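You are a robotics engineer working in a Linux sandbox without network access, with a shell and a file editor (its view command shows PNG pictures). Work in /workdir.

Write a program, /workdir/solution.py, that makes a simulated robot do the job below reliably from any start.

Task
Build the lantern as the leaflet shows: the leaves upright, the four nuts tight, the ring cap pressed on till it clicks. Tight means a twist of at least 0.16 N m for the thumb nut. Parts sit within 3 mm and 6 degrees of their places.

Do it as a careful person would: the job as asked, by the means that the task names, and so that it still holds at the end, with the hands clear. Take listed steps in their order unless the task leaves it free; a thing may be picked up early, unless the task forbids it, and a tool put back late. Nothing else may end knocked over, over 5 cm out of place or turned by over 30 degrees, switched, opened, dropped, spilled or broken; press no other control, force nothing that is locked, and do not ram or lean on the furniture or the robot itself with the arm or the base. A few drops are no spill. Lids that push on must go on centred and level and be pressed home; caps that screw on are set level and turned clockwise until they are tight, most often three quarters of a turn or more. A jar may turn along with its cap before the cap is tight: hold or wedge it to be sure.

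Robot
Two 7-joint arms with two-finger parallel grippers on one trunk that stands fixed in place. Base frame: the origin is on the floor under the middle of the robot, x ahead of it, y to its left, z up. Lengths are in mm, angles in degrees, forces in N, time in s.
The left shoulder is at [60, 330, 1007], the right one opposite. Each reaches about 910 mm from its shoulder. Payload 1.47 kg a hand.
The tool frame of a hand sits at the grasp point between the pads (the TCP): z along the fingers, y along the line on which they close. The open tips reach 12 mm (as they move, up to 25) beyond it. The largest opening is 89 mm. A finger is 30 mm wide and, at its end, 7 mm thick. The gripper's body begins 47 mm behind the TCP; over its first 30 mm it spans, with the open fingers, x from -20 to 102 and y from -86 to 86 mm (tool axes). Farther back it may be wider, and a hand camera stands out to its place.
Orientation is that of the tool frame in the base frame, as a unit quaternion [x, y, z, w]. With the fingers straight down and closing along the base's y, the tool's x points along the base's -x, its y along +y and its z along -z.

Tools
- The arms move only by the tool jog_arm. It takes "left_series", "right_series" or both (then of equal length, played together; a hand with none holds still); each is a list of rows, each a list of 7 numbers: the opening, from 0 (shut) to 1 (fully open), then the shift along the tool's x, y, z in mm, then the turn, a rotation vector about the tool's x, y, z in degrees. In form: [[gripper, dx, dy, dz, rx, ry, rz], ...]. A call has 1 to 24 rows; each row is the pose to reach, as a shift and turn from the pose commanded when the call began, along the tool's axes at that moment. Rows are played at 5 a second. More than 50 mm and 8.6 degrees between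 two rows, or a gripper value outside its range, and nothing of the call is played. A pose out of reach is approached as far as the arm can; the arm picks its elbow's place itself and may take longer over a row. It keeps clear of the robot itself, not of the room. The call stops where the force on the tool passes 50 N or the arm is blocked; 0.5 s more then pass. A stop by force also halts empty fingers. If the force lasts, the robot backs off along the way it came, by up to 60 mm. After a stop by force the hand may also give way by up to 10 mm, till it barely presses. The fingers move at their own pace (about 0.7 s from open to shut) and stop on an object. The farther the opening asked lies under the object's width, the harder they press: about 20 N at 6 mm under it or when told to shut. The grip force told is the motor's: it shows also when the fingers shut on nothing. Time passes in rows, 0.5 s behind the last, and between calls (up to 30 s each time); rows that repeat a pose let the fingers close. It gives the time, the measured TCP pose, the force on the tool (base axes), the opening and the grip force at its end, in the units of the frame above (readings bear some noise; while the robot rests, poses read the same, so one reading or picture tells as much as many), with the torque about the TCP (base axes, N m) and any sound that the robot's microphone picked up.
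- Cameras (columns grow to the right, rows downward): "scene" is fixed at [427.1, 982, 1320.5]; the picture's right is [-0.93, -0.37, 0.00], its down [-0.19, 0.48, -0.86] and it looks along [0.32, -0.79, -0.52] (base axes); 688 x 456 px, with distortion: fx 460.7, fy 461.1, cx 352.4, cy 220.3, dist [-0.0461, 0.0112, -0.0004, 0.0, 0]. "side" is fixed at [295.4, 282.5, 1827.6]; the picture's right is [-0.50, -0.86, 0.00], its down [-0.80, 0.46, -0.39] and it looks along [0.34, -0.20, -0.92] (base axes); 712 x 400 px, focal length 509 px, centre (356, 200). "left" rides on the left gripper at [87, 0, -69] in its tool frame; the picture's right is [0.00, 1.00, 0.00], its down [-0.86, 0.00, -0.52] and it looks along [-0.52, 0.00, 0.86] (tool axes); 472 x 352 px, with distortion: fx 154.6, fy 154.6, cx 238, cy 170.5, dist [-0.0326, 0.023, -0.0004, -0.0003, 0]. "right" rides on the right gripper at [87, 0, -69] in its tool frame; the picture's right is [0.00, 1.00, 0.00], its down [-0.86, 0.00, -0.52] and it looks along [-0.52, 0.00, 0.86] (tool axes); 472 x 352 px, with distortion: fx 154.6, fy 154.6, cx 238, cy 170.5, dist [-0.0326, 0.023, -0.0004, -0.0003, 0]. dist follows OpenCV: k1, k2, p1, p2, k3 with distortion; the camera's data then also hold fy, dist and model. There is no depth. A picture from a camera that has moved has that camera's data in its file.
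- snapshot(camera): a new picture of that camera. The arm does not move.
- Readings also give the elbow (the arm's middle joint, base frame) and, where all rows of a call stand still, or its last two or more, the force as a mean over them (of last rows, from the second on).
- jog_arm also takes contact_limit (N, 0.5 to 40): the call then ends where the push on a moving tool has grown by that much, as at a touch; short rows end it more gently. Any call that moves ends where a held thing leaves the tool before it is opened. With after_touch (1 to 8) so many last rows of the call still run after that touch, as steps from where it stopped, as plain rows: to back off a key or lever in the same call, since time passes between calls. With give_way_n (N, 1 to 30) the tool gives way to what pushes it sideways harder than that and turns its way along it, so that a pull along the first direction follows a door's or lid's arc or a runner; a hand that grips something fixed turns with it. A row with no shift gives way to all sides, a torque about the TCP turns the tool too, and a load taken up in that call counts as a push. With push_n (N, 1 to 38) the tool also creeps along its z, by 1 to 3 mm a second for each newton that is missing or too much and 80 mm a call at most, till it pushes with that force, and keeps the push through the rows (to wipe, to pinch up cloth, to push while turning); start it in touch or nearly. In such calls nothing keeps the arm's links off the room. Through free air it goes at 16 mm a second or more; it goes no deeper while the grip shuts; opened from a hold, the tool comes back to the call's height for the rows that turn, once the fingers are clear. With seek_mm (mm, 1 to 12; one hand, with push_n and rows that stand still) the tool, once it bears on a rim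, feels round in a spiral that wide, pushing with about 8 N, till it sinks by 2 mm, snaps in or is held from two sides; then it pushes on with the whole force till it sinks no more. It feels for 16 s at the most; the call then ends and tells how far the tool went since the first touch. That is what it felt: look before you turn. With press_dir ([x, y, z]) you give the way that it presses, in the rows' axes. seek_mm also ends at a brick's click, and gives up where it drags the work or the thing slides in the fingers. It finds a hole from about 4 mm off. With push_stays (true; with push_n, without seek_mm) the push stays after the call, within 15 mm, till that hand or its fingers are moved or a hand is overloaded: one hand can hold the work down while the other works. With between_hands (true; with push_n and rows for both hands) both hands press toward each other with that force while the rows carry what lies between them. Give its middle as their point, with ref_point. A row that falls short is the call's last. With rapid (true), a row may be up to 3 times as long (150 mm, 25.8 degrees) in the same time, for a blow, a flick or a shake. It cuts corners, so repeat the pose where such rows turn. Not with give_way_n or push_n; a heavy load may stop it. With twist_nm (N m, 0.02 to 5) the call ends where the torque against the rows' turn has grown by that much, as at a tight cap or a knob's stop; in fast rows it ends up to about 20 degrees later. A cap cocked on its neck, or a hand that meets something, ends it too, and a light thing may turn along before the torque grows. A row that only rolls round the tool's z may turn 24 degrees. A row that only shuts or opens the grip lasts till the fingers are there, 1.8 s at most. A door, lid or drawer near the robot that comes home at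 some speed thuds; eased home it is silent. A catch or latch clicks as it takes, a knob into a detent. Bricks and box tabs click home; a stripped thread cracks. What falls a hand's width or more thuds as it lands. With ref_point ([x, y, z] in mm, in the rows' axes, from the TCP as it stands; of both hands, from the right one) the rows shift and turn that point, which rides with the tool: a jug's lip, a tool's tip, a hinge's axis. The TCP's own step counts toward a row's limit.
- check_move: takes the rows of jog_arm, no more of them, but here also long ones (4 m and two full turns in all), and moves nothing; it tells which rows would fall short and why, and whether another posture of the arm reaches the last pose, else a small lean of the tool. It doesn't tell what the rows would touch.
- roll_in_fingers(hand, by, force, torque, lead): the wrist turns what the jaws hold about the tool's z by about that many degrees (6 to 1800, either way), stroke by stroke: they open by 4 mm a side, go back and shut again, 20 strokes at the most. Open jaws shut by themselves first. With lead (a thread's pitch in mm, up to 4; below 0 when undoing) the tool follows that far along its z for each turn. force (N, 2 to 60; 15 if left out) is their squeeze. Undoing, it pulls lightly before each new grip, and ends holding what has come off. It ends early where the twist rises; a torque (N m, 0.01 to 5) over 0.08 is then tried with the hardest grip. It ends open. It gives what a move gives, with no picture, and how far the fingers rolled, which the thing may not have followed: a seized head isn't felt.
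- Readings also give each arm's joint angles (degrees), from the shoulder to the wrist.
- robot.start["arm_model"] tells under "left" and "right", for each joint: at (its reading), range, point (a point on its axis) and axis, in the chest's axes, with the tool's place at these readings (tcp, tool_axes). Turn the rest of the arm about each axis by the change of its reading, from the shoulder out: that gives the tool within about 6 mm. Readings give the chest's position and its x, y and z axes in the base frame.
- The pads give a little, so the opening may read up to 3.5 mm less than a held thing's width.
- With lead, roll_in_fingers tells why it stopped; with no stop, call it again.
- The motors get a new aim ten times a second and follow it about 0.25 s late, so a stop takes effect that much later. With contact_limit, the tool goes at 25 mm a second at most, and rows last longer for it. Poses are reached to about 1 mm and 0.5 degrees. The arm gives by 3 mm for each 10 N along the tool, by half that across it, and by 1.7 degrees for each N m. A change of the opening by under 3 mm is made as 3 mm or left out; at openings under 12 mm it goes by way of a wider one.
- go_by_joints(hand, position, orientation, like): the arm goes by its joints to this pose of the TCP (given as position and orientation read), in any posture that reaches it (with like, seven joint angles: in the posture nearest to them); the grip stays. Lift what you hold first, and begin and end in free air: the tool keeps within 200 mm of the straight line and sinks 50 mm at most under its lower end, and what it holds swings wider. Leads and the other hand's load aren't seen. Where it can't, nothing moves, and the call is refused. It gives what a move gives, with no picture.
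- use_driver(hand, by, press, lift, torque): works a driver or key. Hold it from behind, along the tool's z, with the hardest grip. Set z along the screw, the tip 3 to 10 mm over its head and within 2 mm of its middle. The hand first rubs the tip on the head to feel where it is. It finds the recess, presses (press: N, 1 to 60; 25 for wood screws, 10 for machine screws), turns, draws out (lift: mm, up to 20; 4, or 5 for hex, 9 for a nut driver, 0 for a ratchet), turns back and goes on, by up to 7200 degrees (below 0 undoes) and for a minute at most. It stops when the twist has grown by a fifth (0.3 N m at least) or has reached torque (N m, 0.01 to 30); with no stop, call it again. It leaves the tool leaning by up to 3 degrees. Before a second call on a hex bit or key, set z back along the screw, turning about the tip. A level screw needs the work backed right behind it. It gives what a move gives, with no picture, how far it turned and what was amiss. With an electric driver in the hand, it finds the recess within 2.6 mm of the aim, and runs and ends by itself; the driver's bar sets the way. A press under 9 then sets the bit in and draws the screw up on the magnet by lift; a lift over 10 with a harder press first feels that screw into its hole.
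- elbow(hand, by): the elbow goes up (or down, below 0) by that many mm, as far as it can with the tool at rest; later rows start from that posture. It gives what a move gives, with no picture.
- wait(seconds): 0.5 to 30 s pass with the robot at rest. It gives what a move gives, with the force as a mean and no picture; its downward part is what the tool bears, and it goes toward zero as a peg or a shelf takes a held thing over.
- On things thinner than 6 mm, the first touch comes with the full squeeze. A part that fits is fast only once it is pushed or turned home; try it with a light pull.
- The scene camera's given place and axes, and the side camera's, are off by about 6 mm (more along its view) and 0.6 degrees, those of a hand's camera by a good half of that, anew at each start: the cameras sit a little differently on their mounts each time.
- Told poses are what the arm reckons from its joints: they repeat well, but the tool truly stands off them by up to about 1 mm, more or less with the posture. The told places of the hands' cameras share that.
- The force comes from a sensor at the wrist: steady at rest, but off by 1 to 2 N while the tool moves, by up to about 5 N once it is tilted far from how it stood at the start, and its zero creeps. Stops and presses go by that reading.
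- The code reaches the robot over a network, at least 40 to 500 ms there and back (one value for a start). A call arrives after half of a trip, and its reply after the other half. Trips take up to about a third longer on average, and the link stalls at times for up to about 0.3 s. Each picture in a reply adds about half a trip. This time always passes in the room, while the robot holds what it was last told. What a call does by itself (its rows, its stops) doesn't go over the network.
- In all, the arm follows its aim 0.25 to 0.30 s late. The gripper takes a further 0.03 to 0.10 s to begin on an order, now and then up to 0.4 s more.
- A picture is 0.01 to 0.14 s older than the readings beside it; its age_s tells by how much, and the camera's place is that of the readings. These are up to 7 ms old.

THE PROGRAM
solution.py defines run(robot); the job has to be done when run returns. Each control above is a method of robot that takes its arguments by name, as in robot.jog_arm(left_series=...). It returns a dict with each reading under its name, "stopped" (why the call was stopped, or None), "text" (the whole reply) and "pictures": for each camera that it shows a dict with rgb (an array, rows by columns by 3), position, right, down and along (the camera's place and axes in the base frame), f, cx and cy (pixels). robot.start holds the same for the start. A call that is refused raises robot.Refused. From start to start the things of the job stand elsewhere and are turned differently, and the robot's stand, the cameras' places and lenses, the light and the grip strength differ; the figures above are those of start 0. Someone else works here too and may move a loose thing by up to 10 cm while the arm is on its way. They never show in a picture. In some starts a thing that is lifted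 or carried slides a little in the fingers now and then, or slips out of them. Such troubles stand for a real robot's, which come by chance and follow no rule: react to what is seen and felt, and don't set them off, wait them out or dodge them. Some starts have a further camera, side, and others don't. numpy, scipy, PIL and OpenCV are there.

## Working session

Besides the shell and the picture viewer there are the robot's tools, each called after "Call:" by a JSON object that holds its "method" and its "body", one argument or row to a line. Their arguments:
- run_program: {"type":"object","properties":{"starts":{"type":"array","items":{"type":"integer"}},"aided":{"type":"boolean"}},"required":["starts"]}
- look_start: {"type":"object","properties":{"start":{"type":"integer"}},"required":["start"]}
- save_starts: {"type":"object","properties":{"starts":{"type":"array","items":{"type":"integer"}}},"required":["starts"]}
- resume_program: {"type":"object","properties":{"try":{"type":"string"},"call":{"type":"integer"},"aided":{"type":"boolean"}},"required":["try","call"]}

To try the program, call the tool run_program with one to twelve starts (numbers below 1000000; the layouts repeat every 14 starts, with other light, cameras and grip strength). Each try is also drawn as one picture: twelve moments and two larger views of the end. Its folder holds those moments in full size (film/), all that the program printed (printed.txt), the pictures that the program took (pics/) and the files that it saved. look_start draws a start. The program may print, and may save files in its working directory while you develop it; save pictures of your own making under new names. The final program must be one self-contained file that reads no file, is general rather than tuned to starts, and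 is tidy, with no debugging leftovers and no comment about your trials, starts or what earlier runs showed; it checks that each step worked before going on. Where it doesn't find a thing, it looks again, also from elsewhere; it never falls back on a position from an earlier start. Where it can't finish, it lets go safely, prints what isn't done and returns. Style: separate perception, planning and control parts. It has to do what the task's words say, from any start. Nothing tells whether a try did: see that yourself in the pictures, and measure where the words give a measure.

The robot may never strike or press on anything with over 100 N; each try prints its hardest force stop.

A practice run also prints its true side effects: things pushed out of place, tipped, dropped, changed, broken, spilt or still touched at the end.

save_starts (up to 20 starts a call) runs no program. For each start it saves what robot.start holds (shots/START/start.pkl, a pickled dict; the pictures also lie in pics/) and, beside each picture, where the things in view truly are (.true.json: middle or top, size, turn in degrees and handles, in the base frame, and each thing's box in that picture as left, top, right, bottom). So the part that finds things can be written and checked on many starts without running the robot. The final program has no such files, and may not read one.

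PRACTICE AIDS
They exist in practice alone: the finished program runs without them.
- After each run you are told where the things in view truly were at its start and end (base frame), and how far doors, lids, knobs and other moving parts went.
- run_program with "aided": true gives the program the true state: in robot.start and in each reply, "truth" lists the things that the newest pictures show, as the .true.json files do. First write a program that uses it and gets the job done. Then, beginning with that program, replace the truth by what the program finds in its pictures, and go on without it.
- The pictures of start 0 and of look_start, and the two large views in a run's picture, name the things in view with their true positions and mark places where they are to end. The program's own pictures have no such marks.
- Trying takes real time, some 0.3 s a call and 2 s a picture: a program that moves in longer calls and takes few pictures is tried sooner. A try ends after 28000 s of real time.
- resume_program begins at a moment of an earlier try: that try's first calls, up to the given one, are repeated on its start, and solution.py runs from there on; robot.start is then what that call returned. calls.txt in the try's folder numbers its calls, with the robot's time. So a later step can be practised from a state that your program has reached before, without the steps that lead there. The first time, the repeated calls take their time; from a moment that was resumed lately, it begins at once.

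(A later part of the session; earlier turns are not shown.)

```bash
cd /workdir; cat src/00_head.py; sed -n 1,232p src/40_plan.py
```

```text
"""Builds the leaf lantern with two arms.

Parts of this file: frames, the kit's shapes, perception, planning, control, the job.
Lengths are in mm, angles in degrees, forces in N. A pose is a 4 x 4 matrix.
"""
import itertools

import cv2
import numpy as np
from scipy import ndimage
from scipy.optimize import linear_sum_assignment
from scipy.spatial import KDTree
from scipy.spatial.transform import Rotation

# ======================================================================================
# Frames
# ======================================================================================

UP = np.array([0.0, 0.0, 1.0])


def pose(position=(0, 0, 0), rotation=None):
    T = np.eye(4)
    T[:3, 3] = position
    if rotation is not None:
        T[:3, :3] = rotation
    return T


def turn(vector):
    """Rotation matrix of a rotation vector."""
    return cv2.Rodrigues(np.radians(np.asarray(vector, float)))[0]


def turn_vector(R):
    return Rotation.from_matrix(R[:3, :3]).as_rotvec(degrees=True)


def upright(x, y, z, yaw=0.0):
    return pose((x, y, z), turn((0, 0, yaw)))


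def inverse(T):
    return pose(-T[:3, :3].T @ T[:3, 3], T[:3, :3].T)


def apply(T, points):
    return np.asarray(points, float) @ T[:3, :3].T + T[:3, 3]


def shifted(T, shift):
    """T moved by a shift that is given in the frame that T is told in."""
    return pose(T[:3, 3] + np.asarray(shift, float), T[:3, :3])


def raised(T, height):
    return shifted(T, (0, 0, height))


def yaw_of(T):
    return float(np.degrees(np.arctan2(T[1, 0], T[0, 0])))


def lean_of(T):
    return float(np.degrees(np.arccos(np.clip(T[2, 2], -1, 1))))


def wrap(angle, period=360.0):
    return (angle + period / 2) % period - period / 2


def unit(v):
    return v / np.maximum(np.linalg.norm(v, axis=-1, keepdims=True), 1e-9)


def direction(heading):
    return np.array([np.cos(np.radians(heading)), np.sin(np.radians(heading)), 0.0])


def distance(A, B):
    return float(np.linalg.norm(A[:3, 3] - B[:3, 3]))


def angle_between(A, B):
    return float(np.degrees(np.arccos(np.clip(((A[:3, :3] * B[:3, :3]).sum() - 1) / 2, -1, 1))))


def tool_pose(position, heading, tilt=0.0):
    """Fingers down, the camera on the side of `heading`, the finger tips swung that way by `tilt`."""
    return pose(position, turn((0, 0, heading)) @ turn((0, -tilt, 0)) @ np.diag([1.0, -1.0, -1.0]))


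# ======================================================================================
# Planning: what the arms reach, and what they would touch
# ======================================================================================

WRIST_BACK, WRIST_ASIDE, FOREARM_RADIUS, ARM_SPAN = 247.0, 76.0, 63.0, 642.0
MOST_TWIST, ARMS_APART = 160.0, 140.0


def heading_of(T):
    return float(np.degrees(np.arctan2(T[0, 1], -T[1, 1])))


class Arm:
    """The joints of one arm, from the robot's own model."""

    def __init__(self, start, side):
        model = start["arm_model"][side]
        chest = pose(start["chest position"], np.array(start["chest axes"]).T)
        self.side, self.zero = side, np.array(model["at"])
        self.low, self.high = np.array(model["range"]).T
        self.points, self.axes = apply(chest, model["point"]), unit(np.array(model["axis"]) @ chest[:3, :3].T)
        self.tool = chest @ pose(model["tcp"], np.array(model["tool_axes"]).T)
        self.shoulder = self.points[0]
        self.park = tool_pose((420, 430 * np.sign(self.shoulder[1]), 1050), 0)

    def forward(self, angles):
        """The tool's pose, and a point and the direction of each joint's axis."""
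        T, points, axes = np.eye(4), [], []
        for point, axis, change in zip(self.points, self.axes, angles - self.zero):
            points.append(apply(T, point))
            axes.append(T[:3, :3] @ axis)
            R = turn(axis * change)
            T = T @ pose(point - R @ point, R)
        return T @ self.tool, np.array(points), np.array(axes)

    def posture(self, goal):
        """Joint angles for a pose with the elbow straight up and the last joint in mid-range."""
        sense = self.axes[0][2]
        angles = np.array([sense * self.bearing(goal), 15, 0, 100, 0, 55, -sense * self.twist(goal)])
        for _ in range(40):
            T, points, axes = self.forward(angles)
            miss = np.r_[(goal[:3, 3] - T[:3, 3]) / 300, np.radians(turn_vector(goal[:3, :3] @ T[:3, :3].T))]
            J = np.vstack([np.cross(axes, T[:3, 3] - points).T / 300, axes.T])
            J[:, 2] = 0
            step = J.T @ np.linalg.solve(J @ J.T + 1e-3 * np.eye(6), miss)
            angles = np.clip(angles + np.degrees(step) / max(1, np.abs(step).max() / 0.3), self.low + 2, self.high - 2)
        return angles

    def attains(self, T):
        """Whether the joints' ranges allow this pose."""
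        reached = self.forward(self.posture(T))[0]
        return distance(reached, T) < 3 and angle_between(reached, T) < 1

    def range_to(self, points):
        return np.linalg.norm(np.asarray(points)[..., :2] - self.shoulder[:2], axis=-1)

    def bearing(self, T):
        return float(np.degrees(np.arctan2(T[1, 3] - self.shoulder[1], T[0, 3] - self.shoulder[0])))

    def twist(self, T):
        return wrap(heading_of(T) - self.bearing(T))

    def wrist(self, T):
        """Where the forearm ends: behind the tool, and off its axis toward the shoulder."""
        behind = T[:3, 3] - WRIST_BACK * T[:3, 2]
        inward = self.shoulder - behind
        return behind + WRIST_ASIDE * unit(inward - (inward @ T[:3, 2]) * T[:3, 2])

    def spare(self, T):
        """By how much the arm could stretch beyond this pose."""
        return ARM_SPAN - np.linalg.norm(self.wrist(T) - self.shoulder)

    def footprint(self, T):
        """Points along the arm as it is seen from above."""
        wrist = T[:3, 3] - WRIST_BACK * T[:3, 2]
        return np.vstack([np.linspace(self.shoulder, wrist, 12), np.linspace(wrist, T[:3, 3], 6),
                          apply(T, [HAND_CAMERA.centre])])[:, :2]

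    def within_reach(self, T):
        while self.spare(T) < -0.5:
            T = shifted(T, self.spare(T) * direction(self.bearing(T)))
        return T

    def blend(self, A, B, step=42.0, swing=8.0):
        """Poses after A on the straight way to B; the wrist never turns through the end of its range."""
        first, last = (self.bearing(T) + self.twist(T) for T in (A, B))
        lean_a, lean_b = turn((0, 0, -first)) @ A[:3, :3], turn((0, 0, -last)) @ B[:3, :3]
        change = turn_vector(lean_a.T @ lean_b)
        n = int(np.ceil(max(1, distance(A, B) / step, (abs(last - first) + np.linalg.norm(change)) / swing)))
        return [pose(A[:3, 3] + s * (B[:3, 3] - A[:3, 3]),
                     turn((0, 0, first + s * (last - first))) @ lean_a @ turn(s * change))
                for s in np.arange(1, n + 1) / n]


class Space:
    """The things that stand on the table, and the arms with their tools at `stances`, as obstacles to a hand.
    `bumps` are poses of the tool at which a hand has met something unforeseen."""

    def __init__(self, things, table, stances, bumps=()):
        self.table, self.bumps = table, bumps
        self.footprints = {arm: arm.footprint(T) for arm, T in stances.items()}
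        self.points = np.vstack([apply(thing.pose, thing.shape.skin) for thing in things] or [np.zeros((0, 3))])

    def clearance(self, arm, T, opening, load=None):
        """The least gap to the hand, its forearm and a load, which is a shape and its pose in the tool frame."""
        solids = gripper_solids(opening) + [HAND_CAMERA, Box((0, 0, -WRIST_BACK), (55, 55, 50))]
        corners, wrist = apply(T, np.vstack([solid.hull() for solid in solids])), arm.wrist(T)
        gaps = [self.table.leaflet_gap(corners).min(), 10 * (corners[:, 2].min() - TABLE),
                wrist[2] - FOREARM_RADIUS - TABLE, apply(T, HAND_CAMERA.hull())[:, 2].min() - TABLE]
        points = self.points[self.points[:, 2] > corners[:, 2].min() - 60]
        local = apply(inverse(T), points)
        local = local[(np.abs(local[:, :2]) < 140).all(1)]
        gaps += [solid.gap(local).min(initial=40) for solid in solids]
        forearm = unit(arm.shoulder - wrist)
        nearest = wrist + np.clip((points - wrist) @ forearm, 0, 400)[:, None] * forearm
        gaps.append(np.linalg.norm(points - nearest, axis=1).min(initial=200) - FOREARM_RADIUS)
        own = arm.footprint(T)
        gaps += [np.linalg.norm(own[:, None] - theirs, axis=2).min() - ARMS_APART
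                 for other, theirs in self.footprints.items() if other is not arm]
        if load:
            shape, where = load[0], T @ load[1]
            local = apply(inverse(where), self.points)
            local = local[np.linalg.norm(local, axis=1) < np.hypot(shape.radius, shape.height) + 40]
            gaps += [solid.gap(local).min(initial=40) for solid in shape.solids]
            gaps.append(self.table.leaflet_gap(apply(where, shape.hull)).min())
        return min(gaps)

    def bumps_like(self, T):
        """How many of the bumps came about on a way down to a pose much like T."""
        return sum(ramp(angle_between(T, bump), 60, 10) for bump in self.bumps
                   if np.linalg.norm(T[:2, 3] - bump[:2, 3]) < 25 and T[2, 3] < bump[2, 3] + 5)

    def route(self, arm, A, B, opening, load=None, berths=(20,)):
        """A way from A over the things to B, as two lists of poses: till over B, and down to it. Or None.
        Away from its ends it gives the things the first of these berths that it can."""
        hanging = np.vstack([[0, 0, 25]] + ([apply(load[1], load[0].hull)] if load else []))
        drop = max(-(hanging @ T[2, :3]).min() for T in (A, B))
        ends = [(T[:2, 3], min(self.clearance(arm, T, opening, load) - 2, 0)) for T in (A, B)]
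        margin = lambda T: min(gap + 0.2 * np.linalg.norm(T[:2, 3] - xy) for xy, gap in ends)
        for berth, height in itertools.product(berths, (200, 245, 290, 150, 100) if load else (190, 240, 290)):
            z = max(TABLE + height + drop, A[2, 3], B[2, 3])
            corners = [A, raised(A, z - A[2, 3]), raised(B, z - B[2, 3]), B]
            up, across, down = ([arm.within_reach(T) for T in arm.blend(*leg, 25)] for leg in zip(corners, corners[1:]))
            if all(self.clearance(arm, T, opening, load) >= min(berth, margin(T)) for T in up + across + down):
                return up + across, down[:-1] + [B]
        return None


# ======================================================================================
# Planning: grips, and who carries what
# ======================================================================================

class Grip:
    """How a kind of part is taken: across what width, between which heights over its foot, from which sides,
    how much wider the fingers open, and how far it is lifted before it goes anywhere."""

    def __init__(self, width, tip_height, top, heading_step, play, lift):
        self.width, self.tip_height, self.top = width, tip_height, top
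        self.headings, self.opening, self.lift = range(0, 360, heading_step), width + play, lift
        self.depth = top - tip_height

    def tool(self, heading, tilt):
        """The tool's pose in the part's frame. The line of contact passes through the middle of the pads."""
        T, sine = tool_pose((0, 0, 0), heading, tilt), np.sin(np.radians(tilt))
        aside = np.clip(0.5 * min(self.depth, 35) * sine, -10, 10)
        tip = (self.tip_height + (15 - abs(aside)) * abs(sine)) * UP
        return shifted(T, tip + aside * T[:3, 0] - tip_reach(self.width) * T[:3, 2])


GRIPS = {
    "base": Grip(6, 130, ROD_TOP, 15, 24, 6),
    "dish": Grip(54, 7.5, 20, 15, 18, 25),
    "candle": Grip(42, 38, 70, 15, 22, 25),
    "post": Grip(24, 89, POST_HEIGHT, 90, 16, 28),
    "pane": Grip(3, 85, PANE_HEIGHT, 180, 19, 28),
    "roof": Grip(36, 35, CHIMNEY_TOP, 15, 24, 25),
    "nut": Grip(23, 3.5, NUT_HEIGHT, 15, 19, 25),
    "cap": Grip(48, 2.0, 9, 36, 22, 25),
}
TILTS = (0, 6, -6, 12, -12, 18, 24, 30, 36, 42, 48)


class Fitting:
    """How a kind of part goes on: how high over its seat it meets the lantern, from how high it is brought down,
    by what steps it may be turned there, with which tilts of the hand, how far off its seat it is sure to bear
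    on the entry (along and across the pads), up to what height it counts as seated, and how high it rests
    before it is screwed or pressed home."""

    def __init__(self, entry, rise, symmetry, tilts=TILTS, aside=None, play=2.5, rests_at=0.0):
        self.entry, self.rise, self.symmetry, self.tilts = entry, rise, symmetry, tilts
        self.aside, self.play, self.rests_at = aside, play, rests_at


FITTINGS = {
    "dish": Fitting(POCKET, 165, 15, (0,), (0, 5)),
    "candle": Fitting(16, 160, 15, (0,), (0, 5), play=8),
    "post": Fitting(ROD_TOP - POST_FOOT, ROD_TOP - POST_FOOT + 16, 360, aside=(6.5, 6.5)),
    "pane": Fitting(ROOF_FOOT - BASE_THICK, ROD_TOP - BASE_THICK + 8, 180, aside=(0, 7), play=8),
    "roof": Fitting(ROD_TOP - ROOF_FOOT, ROD_TOP - ROOF_FOOT + 24, 90, aside=(0, 9)),
    "nut": Fitting(ROD_TOP - ROOF_FOOT - ROOF_THICK, 24, 15, (0,), (0, 5), rests_at=RESTS_AT["nut"]),
    "cap": Fitting(STUD_TOP - CHIMNEY_TOP, 30, 90, (0, 6, 12), rests_at=RESTS_AT["cap"]),
}
ON_THE_TABLE = Fitting(0, 45, 15, sorted(TILTS + (-20, -30), key=abs), play=40)
IN_THE_RACK = Fitting(RACK_THICK - RACK_FLOOR, 50, 180, play=5)
AWKWARD = 42.0


class Carry:
    """A plan: `arm` takes `part` with the tool at `hold` in the part's frame and brings it to `goal`."""

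    def __init__(self, cost, arm, part, hold, goal, opening):
        self.cost, self.arm, self.part, self.hold, self.goal, self.opening = cost, arm, part, hold, goal, opening

    def has_route(self, space, hover):
        """Whether there is a way for the part from where it is lifted to that height over its goal."""
        grip = GRIPS[self.part.kind]
        lifted = raised(self.part.pose @ self.hold, grip.lift)
        hovering = self.arm.within_reach(raised(self.goal @ self.hold, hover))
        return bool(space.route(self.arm, lifted, hovering, grip.width, (self.part.shape, inverse(self.hold))))


def look_height(part):
    """How far over its grip the hand stops for a last look at a part."""
    return 55 if part.fallen else part.shape.height - GRIPS[part.kind].tip_height + 20


def hover_height(part, fitting):
    """How far over its seat a carried part comes to a halt: so high that no slide in the fingers lets it strike."""
    return max(fitting.rise, fitting.entry + GRIPS[part.kind].depth)
```

```bash
cd /workdir; cat src/70_job.py; cat dev/hooks.py
```

```text
# ======================================================================================
# The job
# ======================================================================================

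ATTEMPTS = 6
MOST_DETOURS = 6
MOST_CLOSE_LOOKS = 5
WORTH_A_TOW = 20.0
CLEAR_LEAD = 0.5


class Job:
    """The leaflet's steps, each tried anew after a fresh look if it fails."""

    def __init__(self, robot):
        self.robot, self.scene = robot, Scene()
        self.rig = Rig(robot, self.scene)
        self.handling = Handling(self.rig)
        self.survey, self.studied, self.lost_at = [], set(), None

    def build(self):
        for hand in self.rig.hands:
            hand.swing_to(hand.arm.park)
        self.persist(self.bring_base_in)
        while self.scene.next_kind():
            self.persist(self.fit_one, self.scene.next_kind())
        self.rig.park_both()

    def persist(self, step, *arguments):
        for attempts_left in reversed(range(ATTEMPTS)):
            try:
                checkpoint(self, step.__name__, arguments)  # dev
                if not self.survey:
                    self.take_stock()
                return step(*arguments)
            except (Trouble, self.robot.Refused) as trouble:
                log('TROUBLE', repr(trouble))  # dev
                self.survey = []
                if not attempts_left:
                    raise

    def take_stock(self):
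        """Find the lantern and all parts that are still needed, looking from elsewhere while one is lacking."""
        self.clear_hands()
        scene, views, examined = self.scene, [], []
        for _ in range(3):
            views += self.rig.survey()
            self.follow_up(scene.update(views), views, examined)
            if scene.lantern and not any(scene.lacking(kind) for kind in SEATS):
                break
            if self.lost_at is not None:
                views += self.rig.look_at(self.lost_at)
                self.lost_at = None
        if not scene.lantern:
            raise Trouble("the base isn't to be found")
        self.survey, self.lost_at = views, None
        log('STOCK', 'base', p6(scene.lantern.pose), {k: scene.lacking(k) for k in SEATS if scene.lacking(k)}, 't', self.rig.hands[1].reply['t'])  # dev
        stock_log(self, views)  # dev

    def follow_up(self, leads, views, examined):
        """Look closely at parts that seem to be at new places, and judge them anew. Adds to `views` and `examined`."""
        while leads and len(examined) < MOST_CLOSE_LOOKS:
            part = leads.pop(0)
            if all(np.linalg.norm(part.middle - place) > 35 for place in examined):
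                log('EXAMINE', part.kind, part.middle, 'lean %.0f' % lean_of(part.pose))  # dev
                views += self.rig.examine(part)
                examined.append(part.middle)
                self.scene.loose = [other for other in self.scene.loose if other is not part]
                if self.scene.lacking(part.kind):
                    fresh = self.scene.search(views, part.kind)
                    leads = fresh + [lead for lead in leads if lead.kind != part.kind or lead in self.scene.loose]

    def study(self, parts):
        """Take a closer look at the first of these posts or panes and at those beside it: where just they stand,
        and where the grooves are."""
        parts = [part for part in parts if distance(part.pose, parts[0].pose) < 200]
        middle, scenery = np.array([*np.mean([part.xy for part in parts], 0), TABLE + 70]), self.scene.things()
        views = list(self.survey)
        for count in (3, 5):
            views += self.rig.look_at(middle, count)
            fit(views, {part: freedom_of(part) for part in parts}, scenery, (2, 1.5), dict.fromkeys(views, ARM_SLACK))
            leads = [orient_post(views, part, scenery) for part in parts if part.kind == "post"]
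            log('  leads', np.array(leads))  # dev
            if min(leads, default=1) > CLEAR_LEAD:
                break
        self.studied.update(parts)

    def choose_tow(self, needed_only):
        """The best tow of the base that a hand can make, with the arm and its hold; None if the base may stay."""
        scene, arms = self.scene, self.rig.arms
        racked = {kind: [part.pose[:3, 3] for part in scene.supply(kind) or [scene.lantern]] for kind in RACKED}
        suppliers = {kind: min(arms, key=lambda arm: arm.range_to(racked[kind]).max()) for kind in RACKED}
        now = site_cost(scene.lantern.pose, arms, suppliers, scene.table)
        if needed_only and now < np.inf:
            return None
        fixed = self.rig.planning_space(scene.lantern, *scene.small())
        tows = plan_tows(scene.lantern, arms, suppliers, fixed, scene.small())
        log('SITE', now, 'best', tows and tows[0][0], len(tows))  # dev
        for cost, tow in tows[:40]:
            grip = cost + WORTH_A_TOW < now and plan_rod_grip(arms, self.rig.planning_space(), scene.lantern, tow)
            if grip:
                return (tow, *grip)
        if now == np.inf:
            raise Trouble("the base can't be brought within reach")
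        return None

    def bring_base_in(self):
        """Draw the base to where the hands reach all of its seats, unless it stands there already."""
        towed_once = False
        for _ in range(MOST_DETOURS):
            choice = self.choose_tow(needed_only=towed_once)
            if not choice:
                return
            if self.clear_lane(choice[0]):
                self.handling.tow(*choice)
                towed_once = True
            self.take_stock()
        raise Trouble("the base doesn't come within reach")

    def clear_lane(self, tow):
        """Put the small parts aside that are in the way of a tow. If one has fallen, see to that first and tell
        that the lane isn't clear yet."""
        parts = tow.in_the_way(self.scene.small())
        fallen = [part for part in parts if part.fallen]
        if self.stand_one_up(fallen) or self.drag_one_clear(fallen):
            return False
        for part in parts:
            plan = not part.fallen and plan_aside(Planner(self.rig.arms, self.rig.planning_space(part), part), tow.room)
            if plan:
                self.handling.carry(plan)
            elif self.drag_one_clear([part]):
                return False
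            else:
                raise Trouble(f"the {part.kind} can't be put aside")
        return True

    def fit_one(self, kind):
        """Mount one more part of a kind. What has fallen is stood up first."""
        scene = self.scene
        for _ in range(MOST_DETOURS):
            if not scene.open_seats[kind]:
                return
            for part in scene.supply(kind):
                if scene.seat_under(part) is not None:
                    return self.handling.finish(part, scene.seat_under(part))
            if not self.stand_one_up(scene.supply(kind)):
                if self.mount_one(kind):
                    return
                if not self.drag_one_clear(scene.supply(kind)):
                    break
            self.take_stock()
        if not scene.supply(kind):
            raise Trouble(f"no {kind} is to be found")
        raise Trouble(f"there is no way to bring the {kind} to its place")

    def stand_one_up(self, parts):
        """Stand a fallen one of these parts up, or get it one step nearer to that. Tells whether one could be taken."""
        for part in parts:
            eligible = part.fallen and part.kind in RIGHTINGS
            plan = eligible and plan_righting(self.rig.arms, self.rig.planning_space(part), part)
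            if plan:
                self.handling.turn_over(plan)
                return True
        return False

    def drag_one_clear(self, parts):
        """Slide one of these parts, which the fingers can't get round, into the open. Tells whether there was one."""
        for part in parts:
            low = part.fallen or part.kind in ("nut", "dish")
            plan = low and plan_drag(self.rig.arms, self.rig.planning_space(part), part)
            if plan:
                self.handling.drag(part, *plan)
                return True
        return False

    def mount_one(self, kind):
        """Mount a part that stands, by way of a spot on the table if one grip won't do. Tells if there was a way."""
        scene, fitting = self.scene, FITTINGS[kind]
        parts = [part for part in scene.supply(kind) if not part.fallen]
        while kind in RACKED and not self.studied.issuperset(parts):
            self.study([part for part in parts if part not in self.studied])
        for relays_made in range(3 if parts else 0):
            planners = [Planner(self.rig.arms, self.rig.planning_space(part), part) for part in parts]
            goals = [scene.lantern.pose @ seat for seat in scene.open_seats[kind]]
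            i, j, plan = pair_up(planners, goals, fitting)
            relay = None if plan and relays_made else plan_relay(planners[i], goals[j], fitting, plan)
            if relay:
                self.handling.carry(relay)
            elif plan:
                self.handling.mount(plan)
                return True
        return False

    def clear_hands(self):
        """Put back what is still held, and park both hands."""
        for hand in self.rig.hands:
            hand.refresh()
            if hand.load and hand.width < GRIPS[hand.load.kind].width / 2:
                self.scene.loose.remove(hand.load)
                hand.load, self.lost_at = None, np.array([*hand.at[:2, 3], TABLE + 20])
        for hand in self.rig.hands:
            if hand.load:
                self.handling.put_back(hand)
        self.rig.park_both()

    def withdraw(self):
        """Get the hands empty and clear when the job can't go on. Tells whether they are."""
        for attempt in range(3):
            try:
                for hand in self.rig.hands:
                    if hand.load and attempt:
                        self.handling.abandon(hand)
                self.clear_hands()
                return True
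            except (Trouble, self.robot.Refused):
                continue
        return False

    def left_to_do(self):
        counts = [f"{len(seats)} x {kind}" for kind, seats in self.scene.open_seats.items() if seats]
        return ", ".join(counts) or "nothing"


def run(robot):
    job = Job(robot)
    try:
        job.build()
        print("The lantern is built.")
    except (Trouble, robot.Refused) as trouble:
        print(f"Stopped: {trouble}. Not mounted: {job.left_to_do()}.")
        if not job.withdraw():
            print("The hands aren't clear of the table.")


import pickle, time, sys, copyreg, io, traceback
np.set_printoptions(precision=2,suppress=True,linewidth=250)
LOG=open('log.txt','w') if not globals().get('OFFLINE') else sys.stdout
QUIET=[False]
def log(*a):
    if not QUIET[0]: print(*a,file=LOG,flush=True)
def show(h,tag=''):
    extra=[l[:200] for l in h.reply['text'].split('\n') if not l.startswith(('left_','right_','t:','chest','left joints','right joints'))]
    log(tag,h.side[0],'t',h.reply['t'],h.at[:3,3],'d',h.at[:3,3]-h.aim[:3,3],'F',h.force,'M',h.moment,'w',h.width,*extra)
def p6(T): return np.r_[T[:3,3],turn_vector(T)]
NM={'lantern base':'base','lantern roof':'roof','corner post':'post','thumb nut':'nut','candle dish':'dish','lantern candle':'candle','ring cap':'cap','leaf pane':'pane'}
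def truth_of(replies,kind,near):
    ts=[t for r in replies for t in r.get('truth',[]) if NM.get(t['name'])==kind]
    return min(ts,key=lambda t:np.linalg.norm(np.array(t['centre'])-near),default=None)
def tline(replies,part,T):
    c=apply(T,(0,0,part.shape.height/2 if part.kind!='base' else 81.5)); t=truth_of(replies,part.kind,c)
    if not t: return '%s ?'%part.kind
    per={'base':90,'roof':90,'post':360,'pane':180,'cap':180}.get(part.kind)
    return '%s est-true %s yaw %s tilt %s foot %s'%(part.kind,(c-t['centre'])[:3 if part.kind!='base' else 2].round(1),per and round(wrap(yaw_of(T)-t['yaw'],per),1),t['tilt'],t['foot_top_z'][0])
class _P(pickle.Pickler):
    """Pickles the program's own classes by name, and leaves out the robot."""
    def persistent_id(self,o):
        if isinstance(o,type) and globals().get(o.__name__) is o and o.__module__==Part.__module__: return ('class',o.__name__)
        if o is self.robot: return ('robot',)
class _U(pickle.Unpickler):
    def persistent_load(self,k): return globals()[k[1]] if k[0]=='class' else self.robot
def dump(o,path,robot):
    p=_P(open(path,'wb'),2); p.robot=robot or object(); p.dump(o)
def undump(path,robot=None):
    u=_U(open(path,'rb')); u.robot=robot; return u.load()
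COUNT=[0,0]
def keep(hd,tag,views,part,seat=None):
    COUNT[0]+=1; rs=[v.reply for v in views]
    dump(dict(scene=hd.scene,part=part,seat=seat,views=[(v.camera,v.reply['pictures'][v.camera.name],v.tools,v.openings) for v in views],truth=[r.get('truth') for r in rs]),'v%03d_%s.pkl'%(COUNT[0],tag),hd.rig.robot)
    T=hd.scene.lantern.pose@seat if seat is not None else part.pose_in(views[0].tools)
    log('  v%03d'%COUNT[0],tag,*([tline(rs,part,T)]+([tline(rs,hd.scene.lantern,hd.scene.lantern.pose)] if tag[:3]!='pre' else []) if 'truth' in rs[0] else []))
def stock_log(job,views):
    COUNT[0]+=1; rs=[v.reply for v in views]
    dump(dict(scene=job.scene,views=[(v.camera,v.reply['pictures'][v.camera.name],v.tools,v.openings) for v in views]),'v%03d_stock.pkl'%COUNT[0],job.robot)
    if 'truth' in rs[0]: log('  v%03d'%COUNT[0],' | '.join(tline(rs,p,p.pose).replace('est-true ','').split(' tilt')[0].replace(' yaw None','') for p in [job.scene.lantern]+job.scene.loose))
def checkpoint(job,name,args):
    COUNT[1]+=1; t=job.robot.wait(seconds=0.5)['t']
    for h in job.rig.hands: h.reply={k:v for k,v in h.reply.items() if k not in ('pictures','truth')}
    for v in job.survey: v.maps={}
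    sv=job.survey; job.survey=[(v.camera,v.reply['pictures'][v.camera.name],v.tools,v.openings) for v in sv] if len(job.studied)<8 and job.scene.open_seats['pane'] else sv and [None]
    dump(job,'c%02d.pkl'%COUNT[1],job.robot); job.survey=sv; log('== c%02d'%COUNT[1],name,args,'t',t)
_run=run
def run(robot):
    try: _run(robot)
    except Exception: log(traceback.format_exc()); raise
```

```bash
cd /workdir; cat src/60_skills.py
```

```text
# ======================================================================================
# Control: taking, setting down and fitting parts
# ======================================================================================

NUT_TORQUES = (0.25, 0.25, 0.25, 0.25, 0.2)
CAP_FORCE = 18.0
HEAVIER_THAN_A_PART = 1.7
NOTABLE_SLIDE = 2.0


def search_pattern(pitch=1.3):
    """Shifts round a point, the nearest first."""
    rings = ((1, range(0, 360, 60)), (np.sqrt(3), range(30, 360, 60)), (2.3, range(0, 360, 60)))
    return [radius * pitch * direction(heading) for radius, headings in rings for heading in headings]


def sink(hand, goal, entry):
    """Go straight down to a little below `goal`, slowly where a touch is likely. Gives the height over `goal`
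    at which the load bears on something, or None."""
    heights = [hand.aim[2, 3] - goal[2, 3]]
    while heights[-1] > -10:
        slow = heights[-1] < 9 or -3 < heights[-1] - entry < 8
        heights.append(heights[-1] - (1.2 if slow else 5.0))
    if not hand.play([raised(goal, height) for height in heights], contact_limit=3.0)["stopped"]:
        return None
    hand.press(raised(goal, hand.at[2, 3] - goal[2, 3] - 2.0))
    return hand.at[2, 3] - goal[2, 3]


def feel_slide(hand, goal, fitting):
    """Touch the entry with the load, beside its seat. Gives how much lower the load hangs than was thought."""
    beside = (hand.aim @ hand.load.pose @ hand.load.own_axes())[:3, :2] @ fitting.aside
    entry = shifted(goal, (*beside[:2], fitting.entry))
    hand.press(raised(entry, hand.aim[2, 3] - entry[2, 3]))
    free = hand.force
    for _ in range(4):
        slide = sink(hand, entry, 0)
        log('  feel', slide and round(slide, 1), hand.force - free)  # dev
        if slide is None or hand.force[2] > free[2] + 1.5:
            break
    hand.move(raised(hand.aim, 6), raised(entry, max(slide or 0, 0) + 12), step=4)
    return slide


def lower(hand, goal, fitting, probes):
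    """Bring the load down till it rests on the seat that the tool's pose `goal` stands for. Where it is held up,
    it follows the slant that it bears on, or else tries up to `probes` places round about. Tells whether it sits."""
    goal = raised(goal, fitting.rests_at)
    hand.press(raised(goal, hand.aim[2, 3] - goal[2, 3]))
    free, pattern, offset, followed = hand.force, search_pattern()[:probes], np.zeros(3), 0
    while True:
        height = sink(hand, shifted(goal, offset), fitting.entry - fitting.rests_at)
        if height is None:
            return False
        push = hand.force - free
        sideways = np.hypot(push[0], push[1])
        log('  lower h %.1f' % height, 'push', push, 'offset', offset)  # dev
        if sideways > 0.45 * max(push[2], 0) + 0.6 and followed < (3 if height < fitting.play else 10):
            offset, followed = offset + np.clip(0.2 * sideways, 0.5, 1.0) * unit(push * (1, 1, 0)), followed + 1
        elif push[2] < 1.5 and followed < 10:
            followed += 1
            continue
        elif height < fitting.play:
            return True
        elif pattern:
            offset = pattern.pop(0)
        else:
            return False
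        hand.move(raised(hand.aim, 5), raised(shifted(goal, offset), height + 3), step=3)


def tighten(hand):
    """Screw the nut between the fingers down till it is tight. Gives the number of turns that this took."""
    rolled = 0
    for torque in NUT_TORQUES:
        angle, tight = hand.roll(1200, torque)
        rolled += angle
        if tight:
            log('  tight', torque, 'rolled', rolled)  # dev
            return rolled / 360
    raise Trouble("the nut doesn't get tight")


def click_on(hand, goal):
    """Press the cap down till it snaps on. If no snap was heard, a light pull tells whether it holds."""
    while not hand.heard_snap and hand.force[2] < CAP_FORCE and hand.aim[2, 3] > goal[2, 3] - 20:
        hand.press(raised(hand.aim, -2))
        show(hand, '  press %.1f' % (hand.at[2, 3] - goal[2, 3]))  # dev
    if hand.heard_snap:
        return True
    hand.press(raised(hand.at, 3))
    show(hand, '  pull')  # dev
    return hand.force[2] < -2.5


class Handling:
    """What the hands do with the parts."""

    def __init__(self, rig):
        self.rig, self.scene, self.doubted = rig, rig.scene, []

    def grasp(self, arm, part, hold, opening):
        """Look at a part once more from close by, and shut the fingers on it. If that look is poor, it takes
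        a new search that finds the part at the same place. Gives the hand, and the force that it read while empty."""
        hand, grip = self.rig.hand_of(arm), GRIPS[part.kind]
        back = look_height(part) * (UP if part.fallen else part.pose[:3, 2])
        hand.opening = opening
        self.rig.go_alone(hand, shifted(part.pose @ hold, back))
        view = self.rig.look(hand)
        keep(self, 'pre_' + part.kind, [view], part)  # dev
        freedom = PANE_EDGE_ON if part.kind == "pane" else freedom_of(part)
        found_again = any(np.linalg.norm(part.middle - place) < 5 for place in self.doubted)
        if not confirm([view], part, self.scene.things(), freedom, (6, 3, 1.5, 1.5)) and not found_again:
            self.doubted.append(part.middle)
            self.leave(hand, part)
            raise Trouble(f"the {part.kind} isn't where it was")
        goal = part.pose @ hold
        hand.ease(shifted(goal, back), goal)
        free, hand.heard_snap = hand.force, False
        hand.set_fingers(0)
        show(hand, '  shut')  # dev
        if not hand.holds(grip.width):
            self.let_go(hand, opening, back[2])
            self.leave(hand, part)
            raise Trouble(f"the fingers missed the {part.kind}")
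        return hand, free

    def leave(self, hand, part):
        """Go away from a part that will have to be found anew."""
        self.rig.park(hand)
        self.scene.loose = [other for other in self.scene.loose if other is not part]

    def pick(self, plan):
        """Take a part and lift it a little. If its rack comes along, put that down and work the part loose."""
        part = plan.part
        log('PICK', part.kind, part.xy, plan.arm.side, 'cost %.0f' % plan.cost, 'head %.0f -> %.0f' % (heading_of(part.pose @ plan.hold), heading_of(plan.goal @ plan.hold)), 'tilt %.0f' % (180 - lean_of(plan.hold)), 'to', plan.goal[:3, 3])  # dev
        hand, free = self.grasp(plan.arm, part, plan.hold, plan.opening)
        hand.take_up(part, plan.hold)
        grip, start = GRIPS[part.kind], hand.aim
        for _ in range(3):
            hand.move(raised(start, grip.lift), step=8)
            weight = free[2] - hand.force[2]
            log('  weight', part.kind, '%.2f' % weight)  # dev
            if weight < HEAVIER_THAN_A_PART or part.kind not in RACKED:
                return hand
            hand.move(start, step=4)
            hand.move(*(start @ part.pose @ upright(s, s, 0, 2 * s) @ plan.hold for s in (1, -1, 0.5, -0.5, 0)), step=1)
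        self.let_go(hand, plan.opening, look_height(part))
        raise Trouble(f"the {part.kind} is stuck in what it stands in")

    def let_go(self, hand, opening, rise):
        """Open the fingers and go straight up."""
        hand.unload()
        hand.play([pose(hand.at[:3, 3], hand.aim[:3, :3])])
        hand.set_fingers(opening)
        hand.move(hand.arm.within_reach(raised(hand.aim, rise)), step=20)

    def set_down(self, hand, where):
        """Put the load down at the pose `where`."""
        part, goal = hand.load, where @ inverse(hand.load.pose)
        self.rig.go_alone(hand, raised(goal, ON_THE_TABLE.rise))
        if not lower(hand, goal, ON_THE_TABLE, 0):
            raise Trouble(f"the {part.kind} doesn't come to stand on the table")
        show(hand, '  set down %.1f' % (hand.at[2, 3] - goal[2, 3]))  # dev
        self.let_go(hand, GRIPS[part.kind].opening, look_height(part))
        part.pose = pose((*part.xy, where[2, 3]), where[:3, :3])

    def put_back(self, hand):
        """Stand the load on a free spot of the table; a pane goes back into its rack, a fallen part where it lay."""
        part, where = hand.load, hand.taken_as.pose
        self.rig.park(self.rig.other(hand))
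        if hand.taken_as.fallen:
            return self.set_down(hand, where)
        if part.kind != "pane":
            for spot in itertools.islice(plan_set_down(hand.arm, self.rig.space(), part, where[:2, 3]), 8):
                if self.rig.route(hand, raised(spot @ inverse(part.pose), ON_THE_TABLE.rise)):
                    return self.set_down(hand, spot)
            raise Trouble(f"there is no room to set the {part.kind} down")
        self.rig.travel(hand, hand.arm.within_reach(raised(where @ inverse(part.pose), IN_THE_RACK.rise)))
        goal = where @ inverse(part.pose)
        if not lower(hand, goal, IN_THE_RACK, 18):
            hand.move(raised(goal, IN_THE_RACK.rise), step=8)
            raise Trouble("the pane doesn't go back into its rack")
        self.let_go(hand, GRIPS["pane"].opening, look_height(part))
        part.pose = where

    def carry(self, plan):
        self.set_down(self.pick(plan), plan.goal)

    def turn_over(self, plan):
        """Take a fallen part and put it down another way up."""
        hand = self.pick(plan)
        self.set_down(hand, plan.goal)
        self.leave(hand, plan.part)

    def drag(self, part, arm, touch, shift):
        """Press the shut fingers lightly on a part and slide it along."""
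        hand = self.rig.hand_of(arm)
        log('DRAG', part.kind, part.middle, shift, 'tilt %.0f' % (180 - lean_of(touch)))  # dev
        hand.opening = 0
        self.rig.go_alone(hand, raised(touch, 8) @ pose(-DRAG_APPROACH * UP))
        hand.ease(raised(touch, 8))
        try:
            if sink(hand, touch, 0) is not None:
                show(hand, '  on it')  # dev
                hand.play(hand.steps([shifted(hand.aim, shift)], 3), contact_limit=12.0)
                show(hand, '  dragged')  # dev
        finally:
            part.pose = shifted(part.pose, (hand.at[:3, 3] - touch[:3, 3]) * (1, 1, 0))
            hand.move(raised(hand.aim, 8), arm.within_reach(raised(hand.aim, 8) @ pose(-DRAG_APPROACH * UP)), step=10)
        self.leave(hand, part)

    def tow(self, tow, arm, hold):
        """Lift the base a little by one rod and draw it along the table."""
        base, grip = self.scene.lantern, GRIPS["base"]
        log('TOW', p6(base.pose), 'to', [p6(T) for T in tow.sites], arm.side, 'tilt %.0f' % (180 - lean_of(hold)))  # dev
        hand, _ = self.grasp(arm, base, hold, grip.opening)
        start, way = hand.aim, (tow.end - apply(base.pose, tow.rod)) * (1, 1, 0)
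        try:
            hand.move(raised(start, grip.lift), step=2)
            show(hand, '  lifted')  # dev
            hand.move(raised(shifted(start, way), grip.lift), step=8)
            show(hand, '  towed')  # dev
        finally:
            base.pose = towed(base.pose, tow.rod, apply(hand.at @ inverse(hold), tow.rod), np.mean(TRAILER_LENGTHS))
            hand.play(hand.steps([raised(hand.aim, start[2, 3] - hand.aim[2, 3])], 2))
            self.let_go(hand, grip.opening, 70)

    def tool_at(self, load, seat):
        """The tool's pose with its load on a seat of the lantern. A nut is screwed on with the tool upright."""
        T = self.scene.lantern.pose @ seat @ inverse(load.pose)
        if load.kind == "nut":
            T = tool_pose((0, 0, 0), heading_of(T))
            T = shifted(T, (self.scene.lantern.pose @ seat)[:3, 3] - apply(T, load.pose[:3, 3]))
        return T

    def line_up(self, hand, watcher, seat, height, shaken=False):
        """Bring the load to a height over its seat, and see just how it sits in the fingers and where the
        lantern stands. Gives how well the pictures bear the load out."""
        over_seat = lambda: hand.arm.within_reach(raised(self.tool_at(hand.load, seat), height))
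        hand.ease(over_seat())
        turned = watcher and hand.load.kind in RACKED and self.rig.show_side(hand, watcher)
        own, watching = self.rig.look(hand), [self.rig.look(watcher)] if watcher else []
        keep(self, 'gauge_' + hand.load.kind, [own] + watching, hand.load)  # dev
        load_backing, lantern_backing = self.scene.gauge(own, watching, hand.load, shaken)
        if lantern_backing < 0.4 and watcher:
            raise Trouble("the lantern isn't where it was")
        if turned:
            self.rig.travel(hand, over_seat())
        return load_backing

    def approach(self, hand, watcher, seat):
        """Line the load up over its seat by sight, and find by touch whether it has slid in the fingers."""
        part, fitting, as_taken = hand.load, FITTINGS[hand.load.kind], hand.load.pose
        hover, close = hover_height(part, fitting), fitting.entry + GRIPS[part.kind].depth + 8
        for height in (hover, close) if hover > close + 40 else (hover,):
            backing = self.line_up(hand, watcher, seat, height)
        if fitting.aside:
            slide = feel_slide(hand, self.tool_at(part, seat), fitting)
            if slide is None:
                raise Trouble(f"the {part.kind} meets nothing where its seat should be")
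            part.pose = (as_taken if slide > NOTABLE_SLIDE else part.pose) @ pose(-slide * UP)
            if slide > NOTABLE_SLIDE:
                backing = self.line_up(hand, watcher, seat, fitting.entry + 16, shaken=True)
        if backing < 0.2:
            raise Trouble(f"the {part.kind} doesn't sit in the fingers as it should")

    def seat_load(self, hand, seat):
        """Bring the load down on a seat of the lantern, with the other hand watching.
        Gives that hand, or None."""
        part, fitting = hand.load, FITTINGS[hand.load.kind]
        self.rig.go_alone(hand, hand.arm.within_reach(raised(self.tool_at(part, seat), hover_height(part, fitting))))
        target = raised(self.scene.lantern.pose @ seat, fitting.entry + part.shape.height / 4)[:3, 3]
        watcher = self.rig.post_watcher(hand, target)
        self.approach(hand, watcher, seat)
        for attempt, probes in enumerate((6, 18, 18)):
            if attempt:
                watcher = self.rig.post_watcher(hand, target, elsewhere=True) or watcher
                self.line_up(hand, watcher, seat, fitting.entry + 16, shaken=True)
            goal = self.tool_at(part, seat)
            height = min(hand.aim[2, 3] - goal[2, 3], fitting.entry + 14)
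            hand.ease(raised(goal, height), raised(goal, fitting.entry + 6))
            if lower(hand, goal, fitting, probes):
                return watcher
            hand.move(raised(hand.aim, goal[2, 3] + fitting.entry + 16 - hand.aim[2, 3]), step=8)
        raise Trouble(f"the {part.kind} doesn't go into its place")

    def secure(self, hand, seat, height, watcher=None):
        """Make the load fast, which rests that high over its seat, or let go of it and see that it stays there."""
        part = hand.load
        opening, rise = GRIPS[part.kind].opening, look_height(part)
        if part.kind == "nut":
            self.rig.park(self.rig.other(hand))
            hand.unload()
            try:
                done = tighten(hand) * THREAD_PITCH > height - 2
            finally:
                self.let_go(hand, opening, rise)
                hand.unwind()
        elif part.kind == "cap":
            goal = self.tool_at(part, seat)
            if not click_on(hand, goal):
                hand.move(raised(goal, FITTINGS["cap"].rise), step=8)
                raise Trouble("the cap doesn't click on")
            self.let_go(hand, opening, rise)
            done = True
        else:
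            self.let_go(hand, opening, rise)
            views = [self.rig.look(each) for each in (hand, watcher) if each]
            keep(self, 'done_' + part.kind, views, part, seat)  # dev
            done = self.scene.seen_on_seat(views, part, seat)
        if not done:
            raise Trouble(f"the {part.kind} isn't fast in its place")
        log('MOUNTED', part.kind, 't', hand.reply['t'])  # dev
        self.scene.add_to_lantern(part, seat)
        self.rig.park(hand)

    def mount(self, plan):
        """Fetch a part and fit it on its seat."""
        seat, hand = inverse(self.scene.lantern.pose) @ plan.goal, self.pick(plan)
        watcher = self.seat_load(hand, seat)
        self.secure(hand, seat, FITTINGS[plan.part.kind].rests_at, watcher)

    def finish(self, part, seat):
        """Do what is still to be done to a part that was found on its seat."""
        log('FINISH', part.kind, p6(inverse(self.scene.lantern.pose @ seat) @ part.pose))  # dev
        if part.kind not in RESTS_AT:
            return self.scene.add_to_lantern(part, seat)
        goal = self.scene.lantern.pose @ seat
        plan = Planner(self.rig.arms, self.rig.planning_space(part), part).carry(goal, FITTINGS[part.kind])
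        if not plan:
            raise Trouble(f"the {part.kind} can't be reached in its place")
        hand, _ = self.grasp(plan.arm, part, plan.hold, plan.opening)
        height, seat = part.pose[2, 3] - goal[2, 3], seat @ upright(0, 0, 0, yaw_of(part.pose) - yaw_of(goal))
        hand.take_up(part, plan.hold)
        self.secure(hand, seat, height)

    def abandon(self, hand):
        """The last resort: lower the load where it is till it bears on something, and let go."""
        part = hand.load
        sink(hand, raised(hand.aim, TABLE - (hand.aim @ part.pose)[2, 3]), 0)
        self.let_go(hand, GRIPS[part.kind].opening, look_height(part))
```

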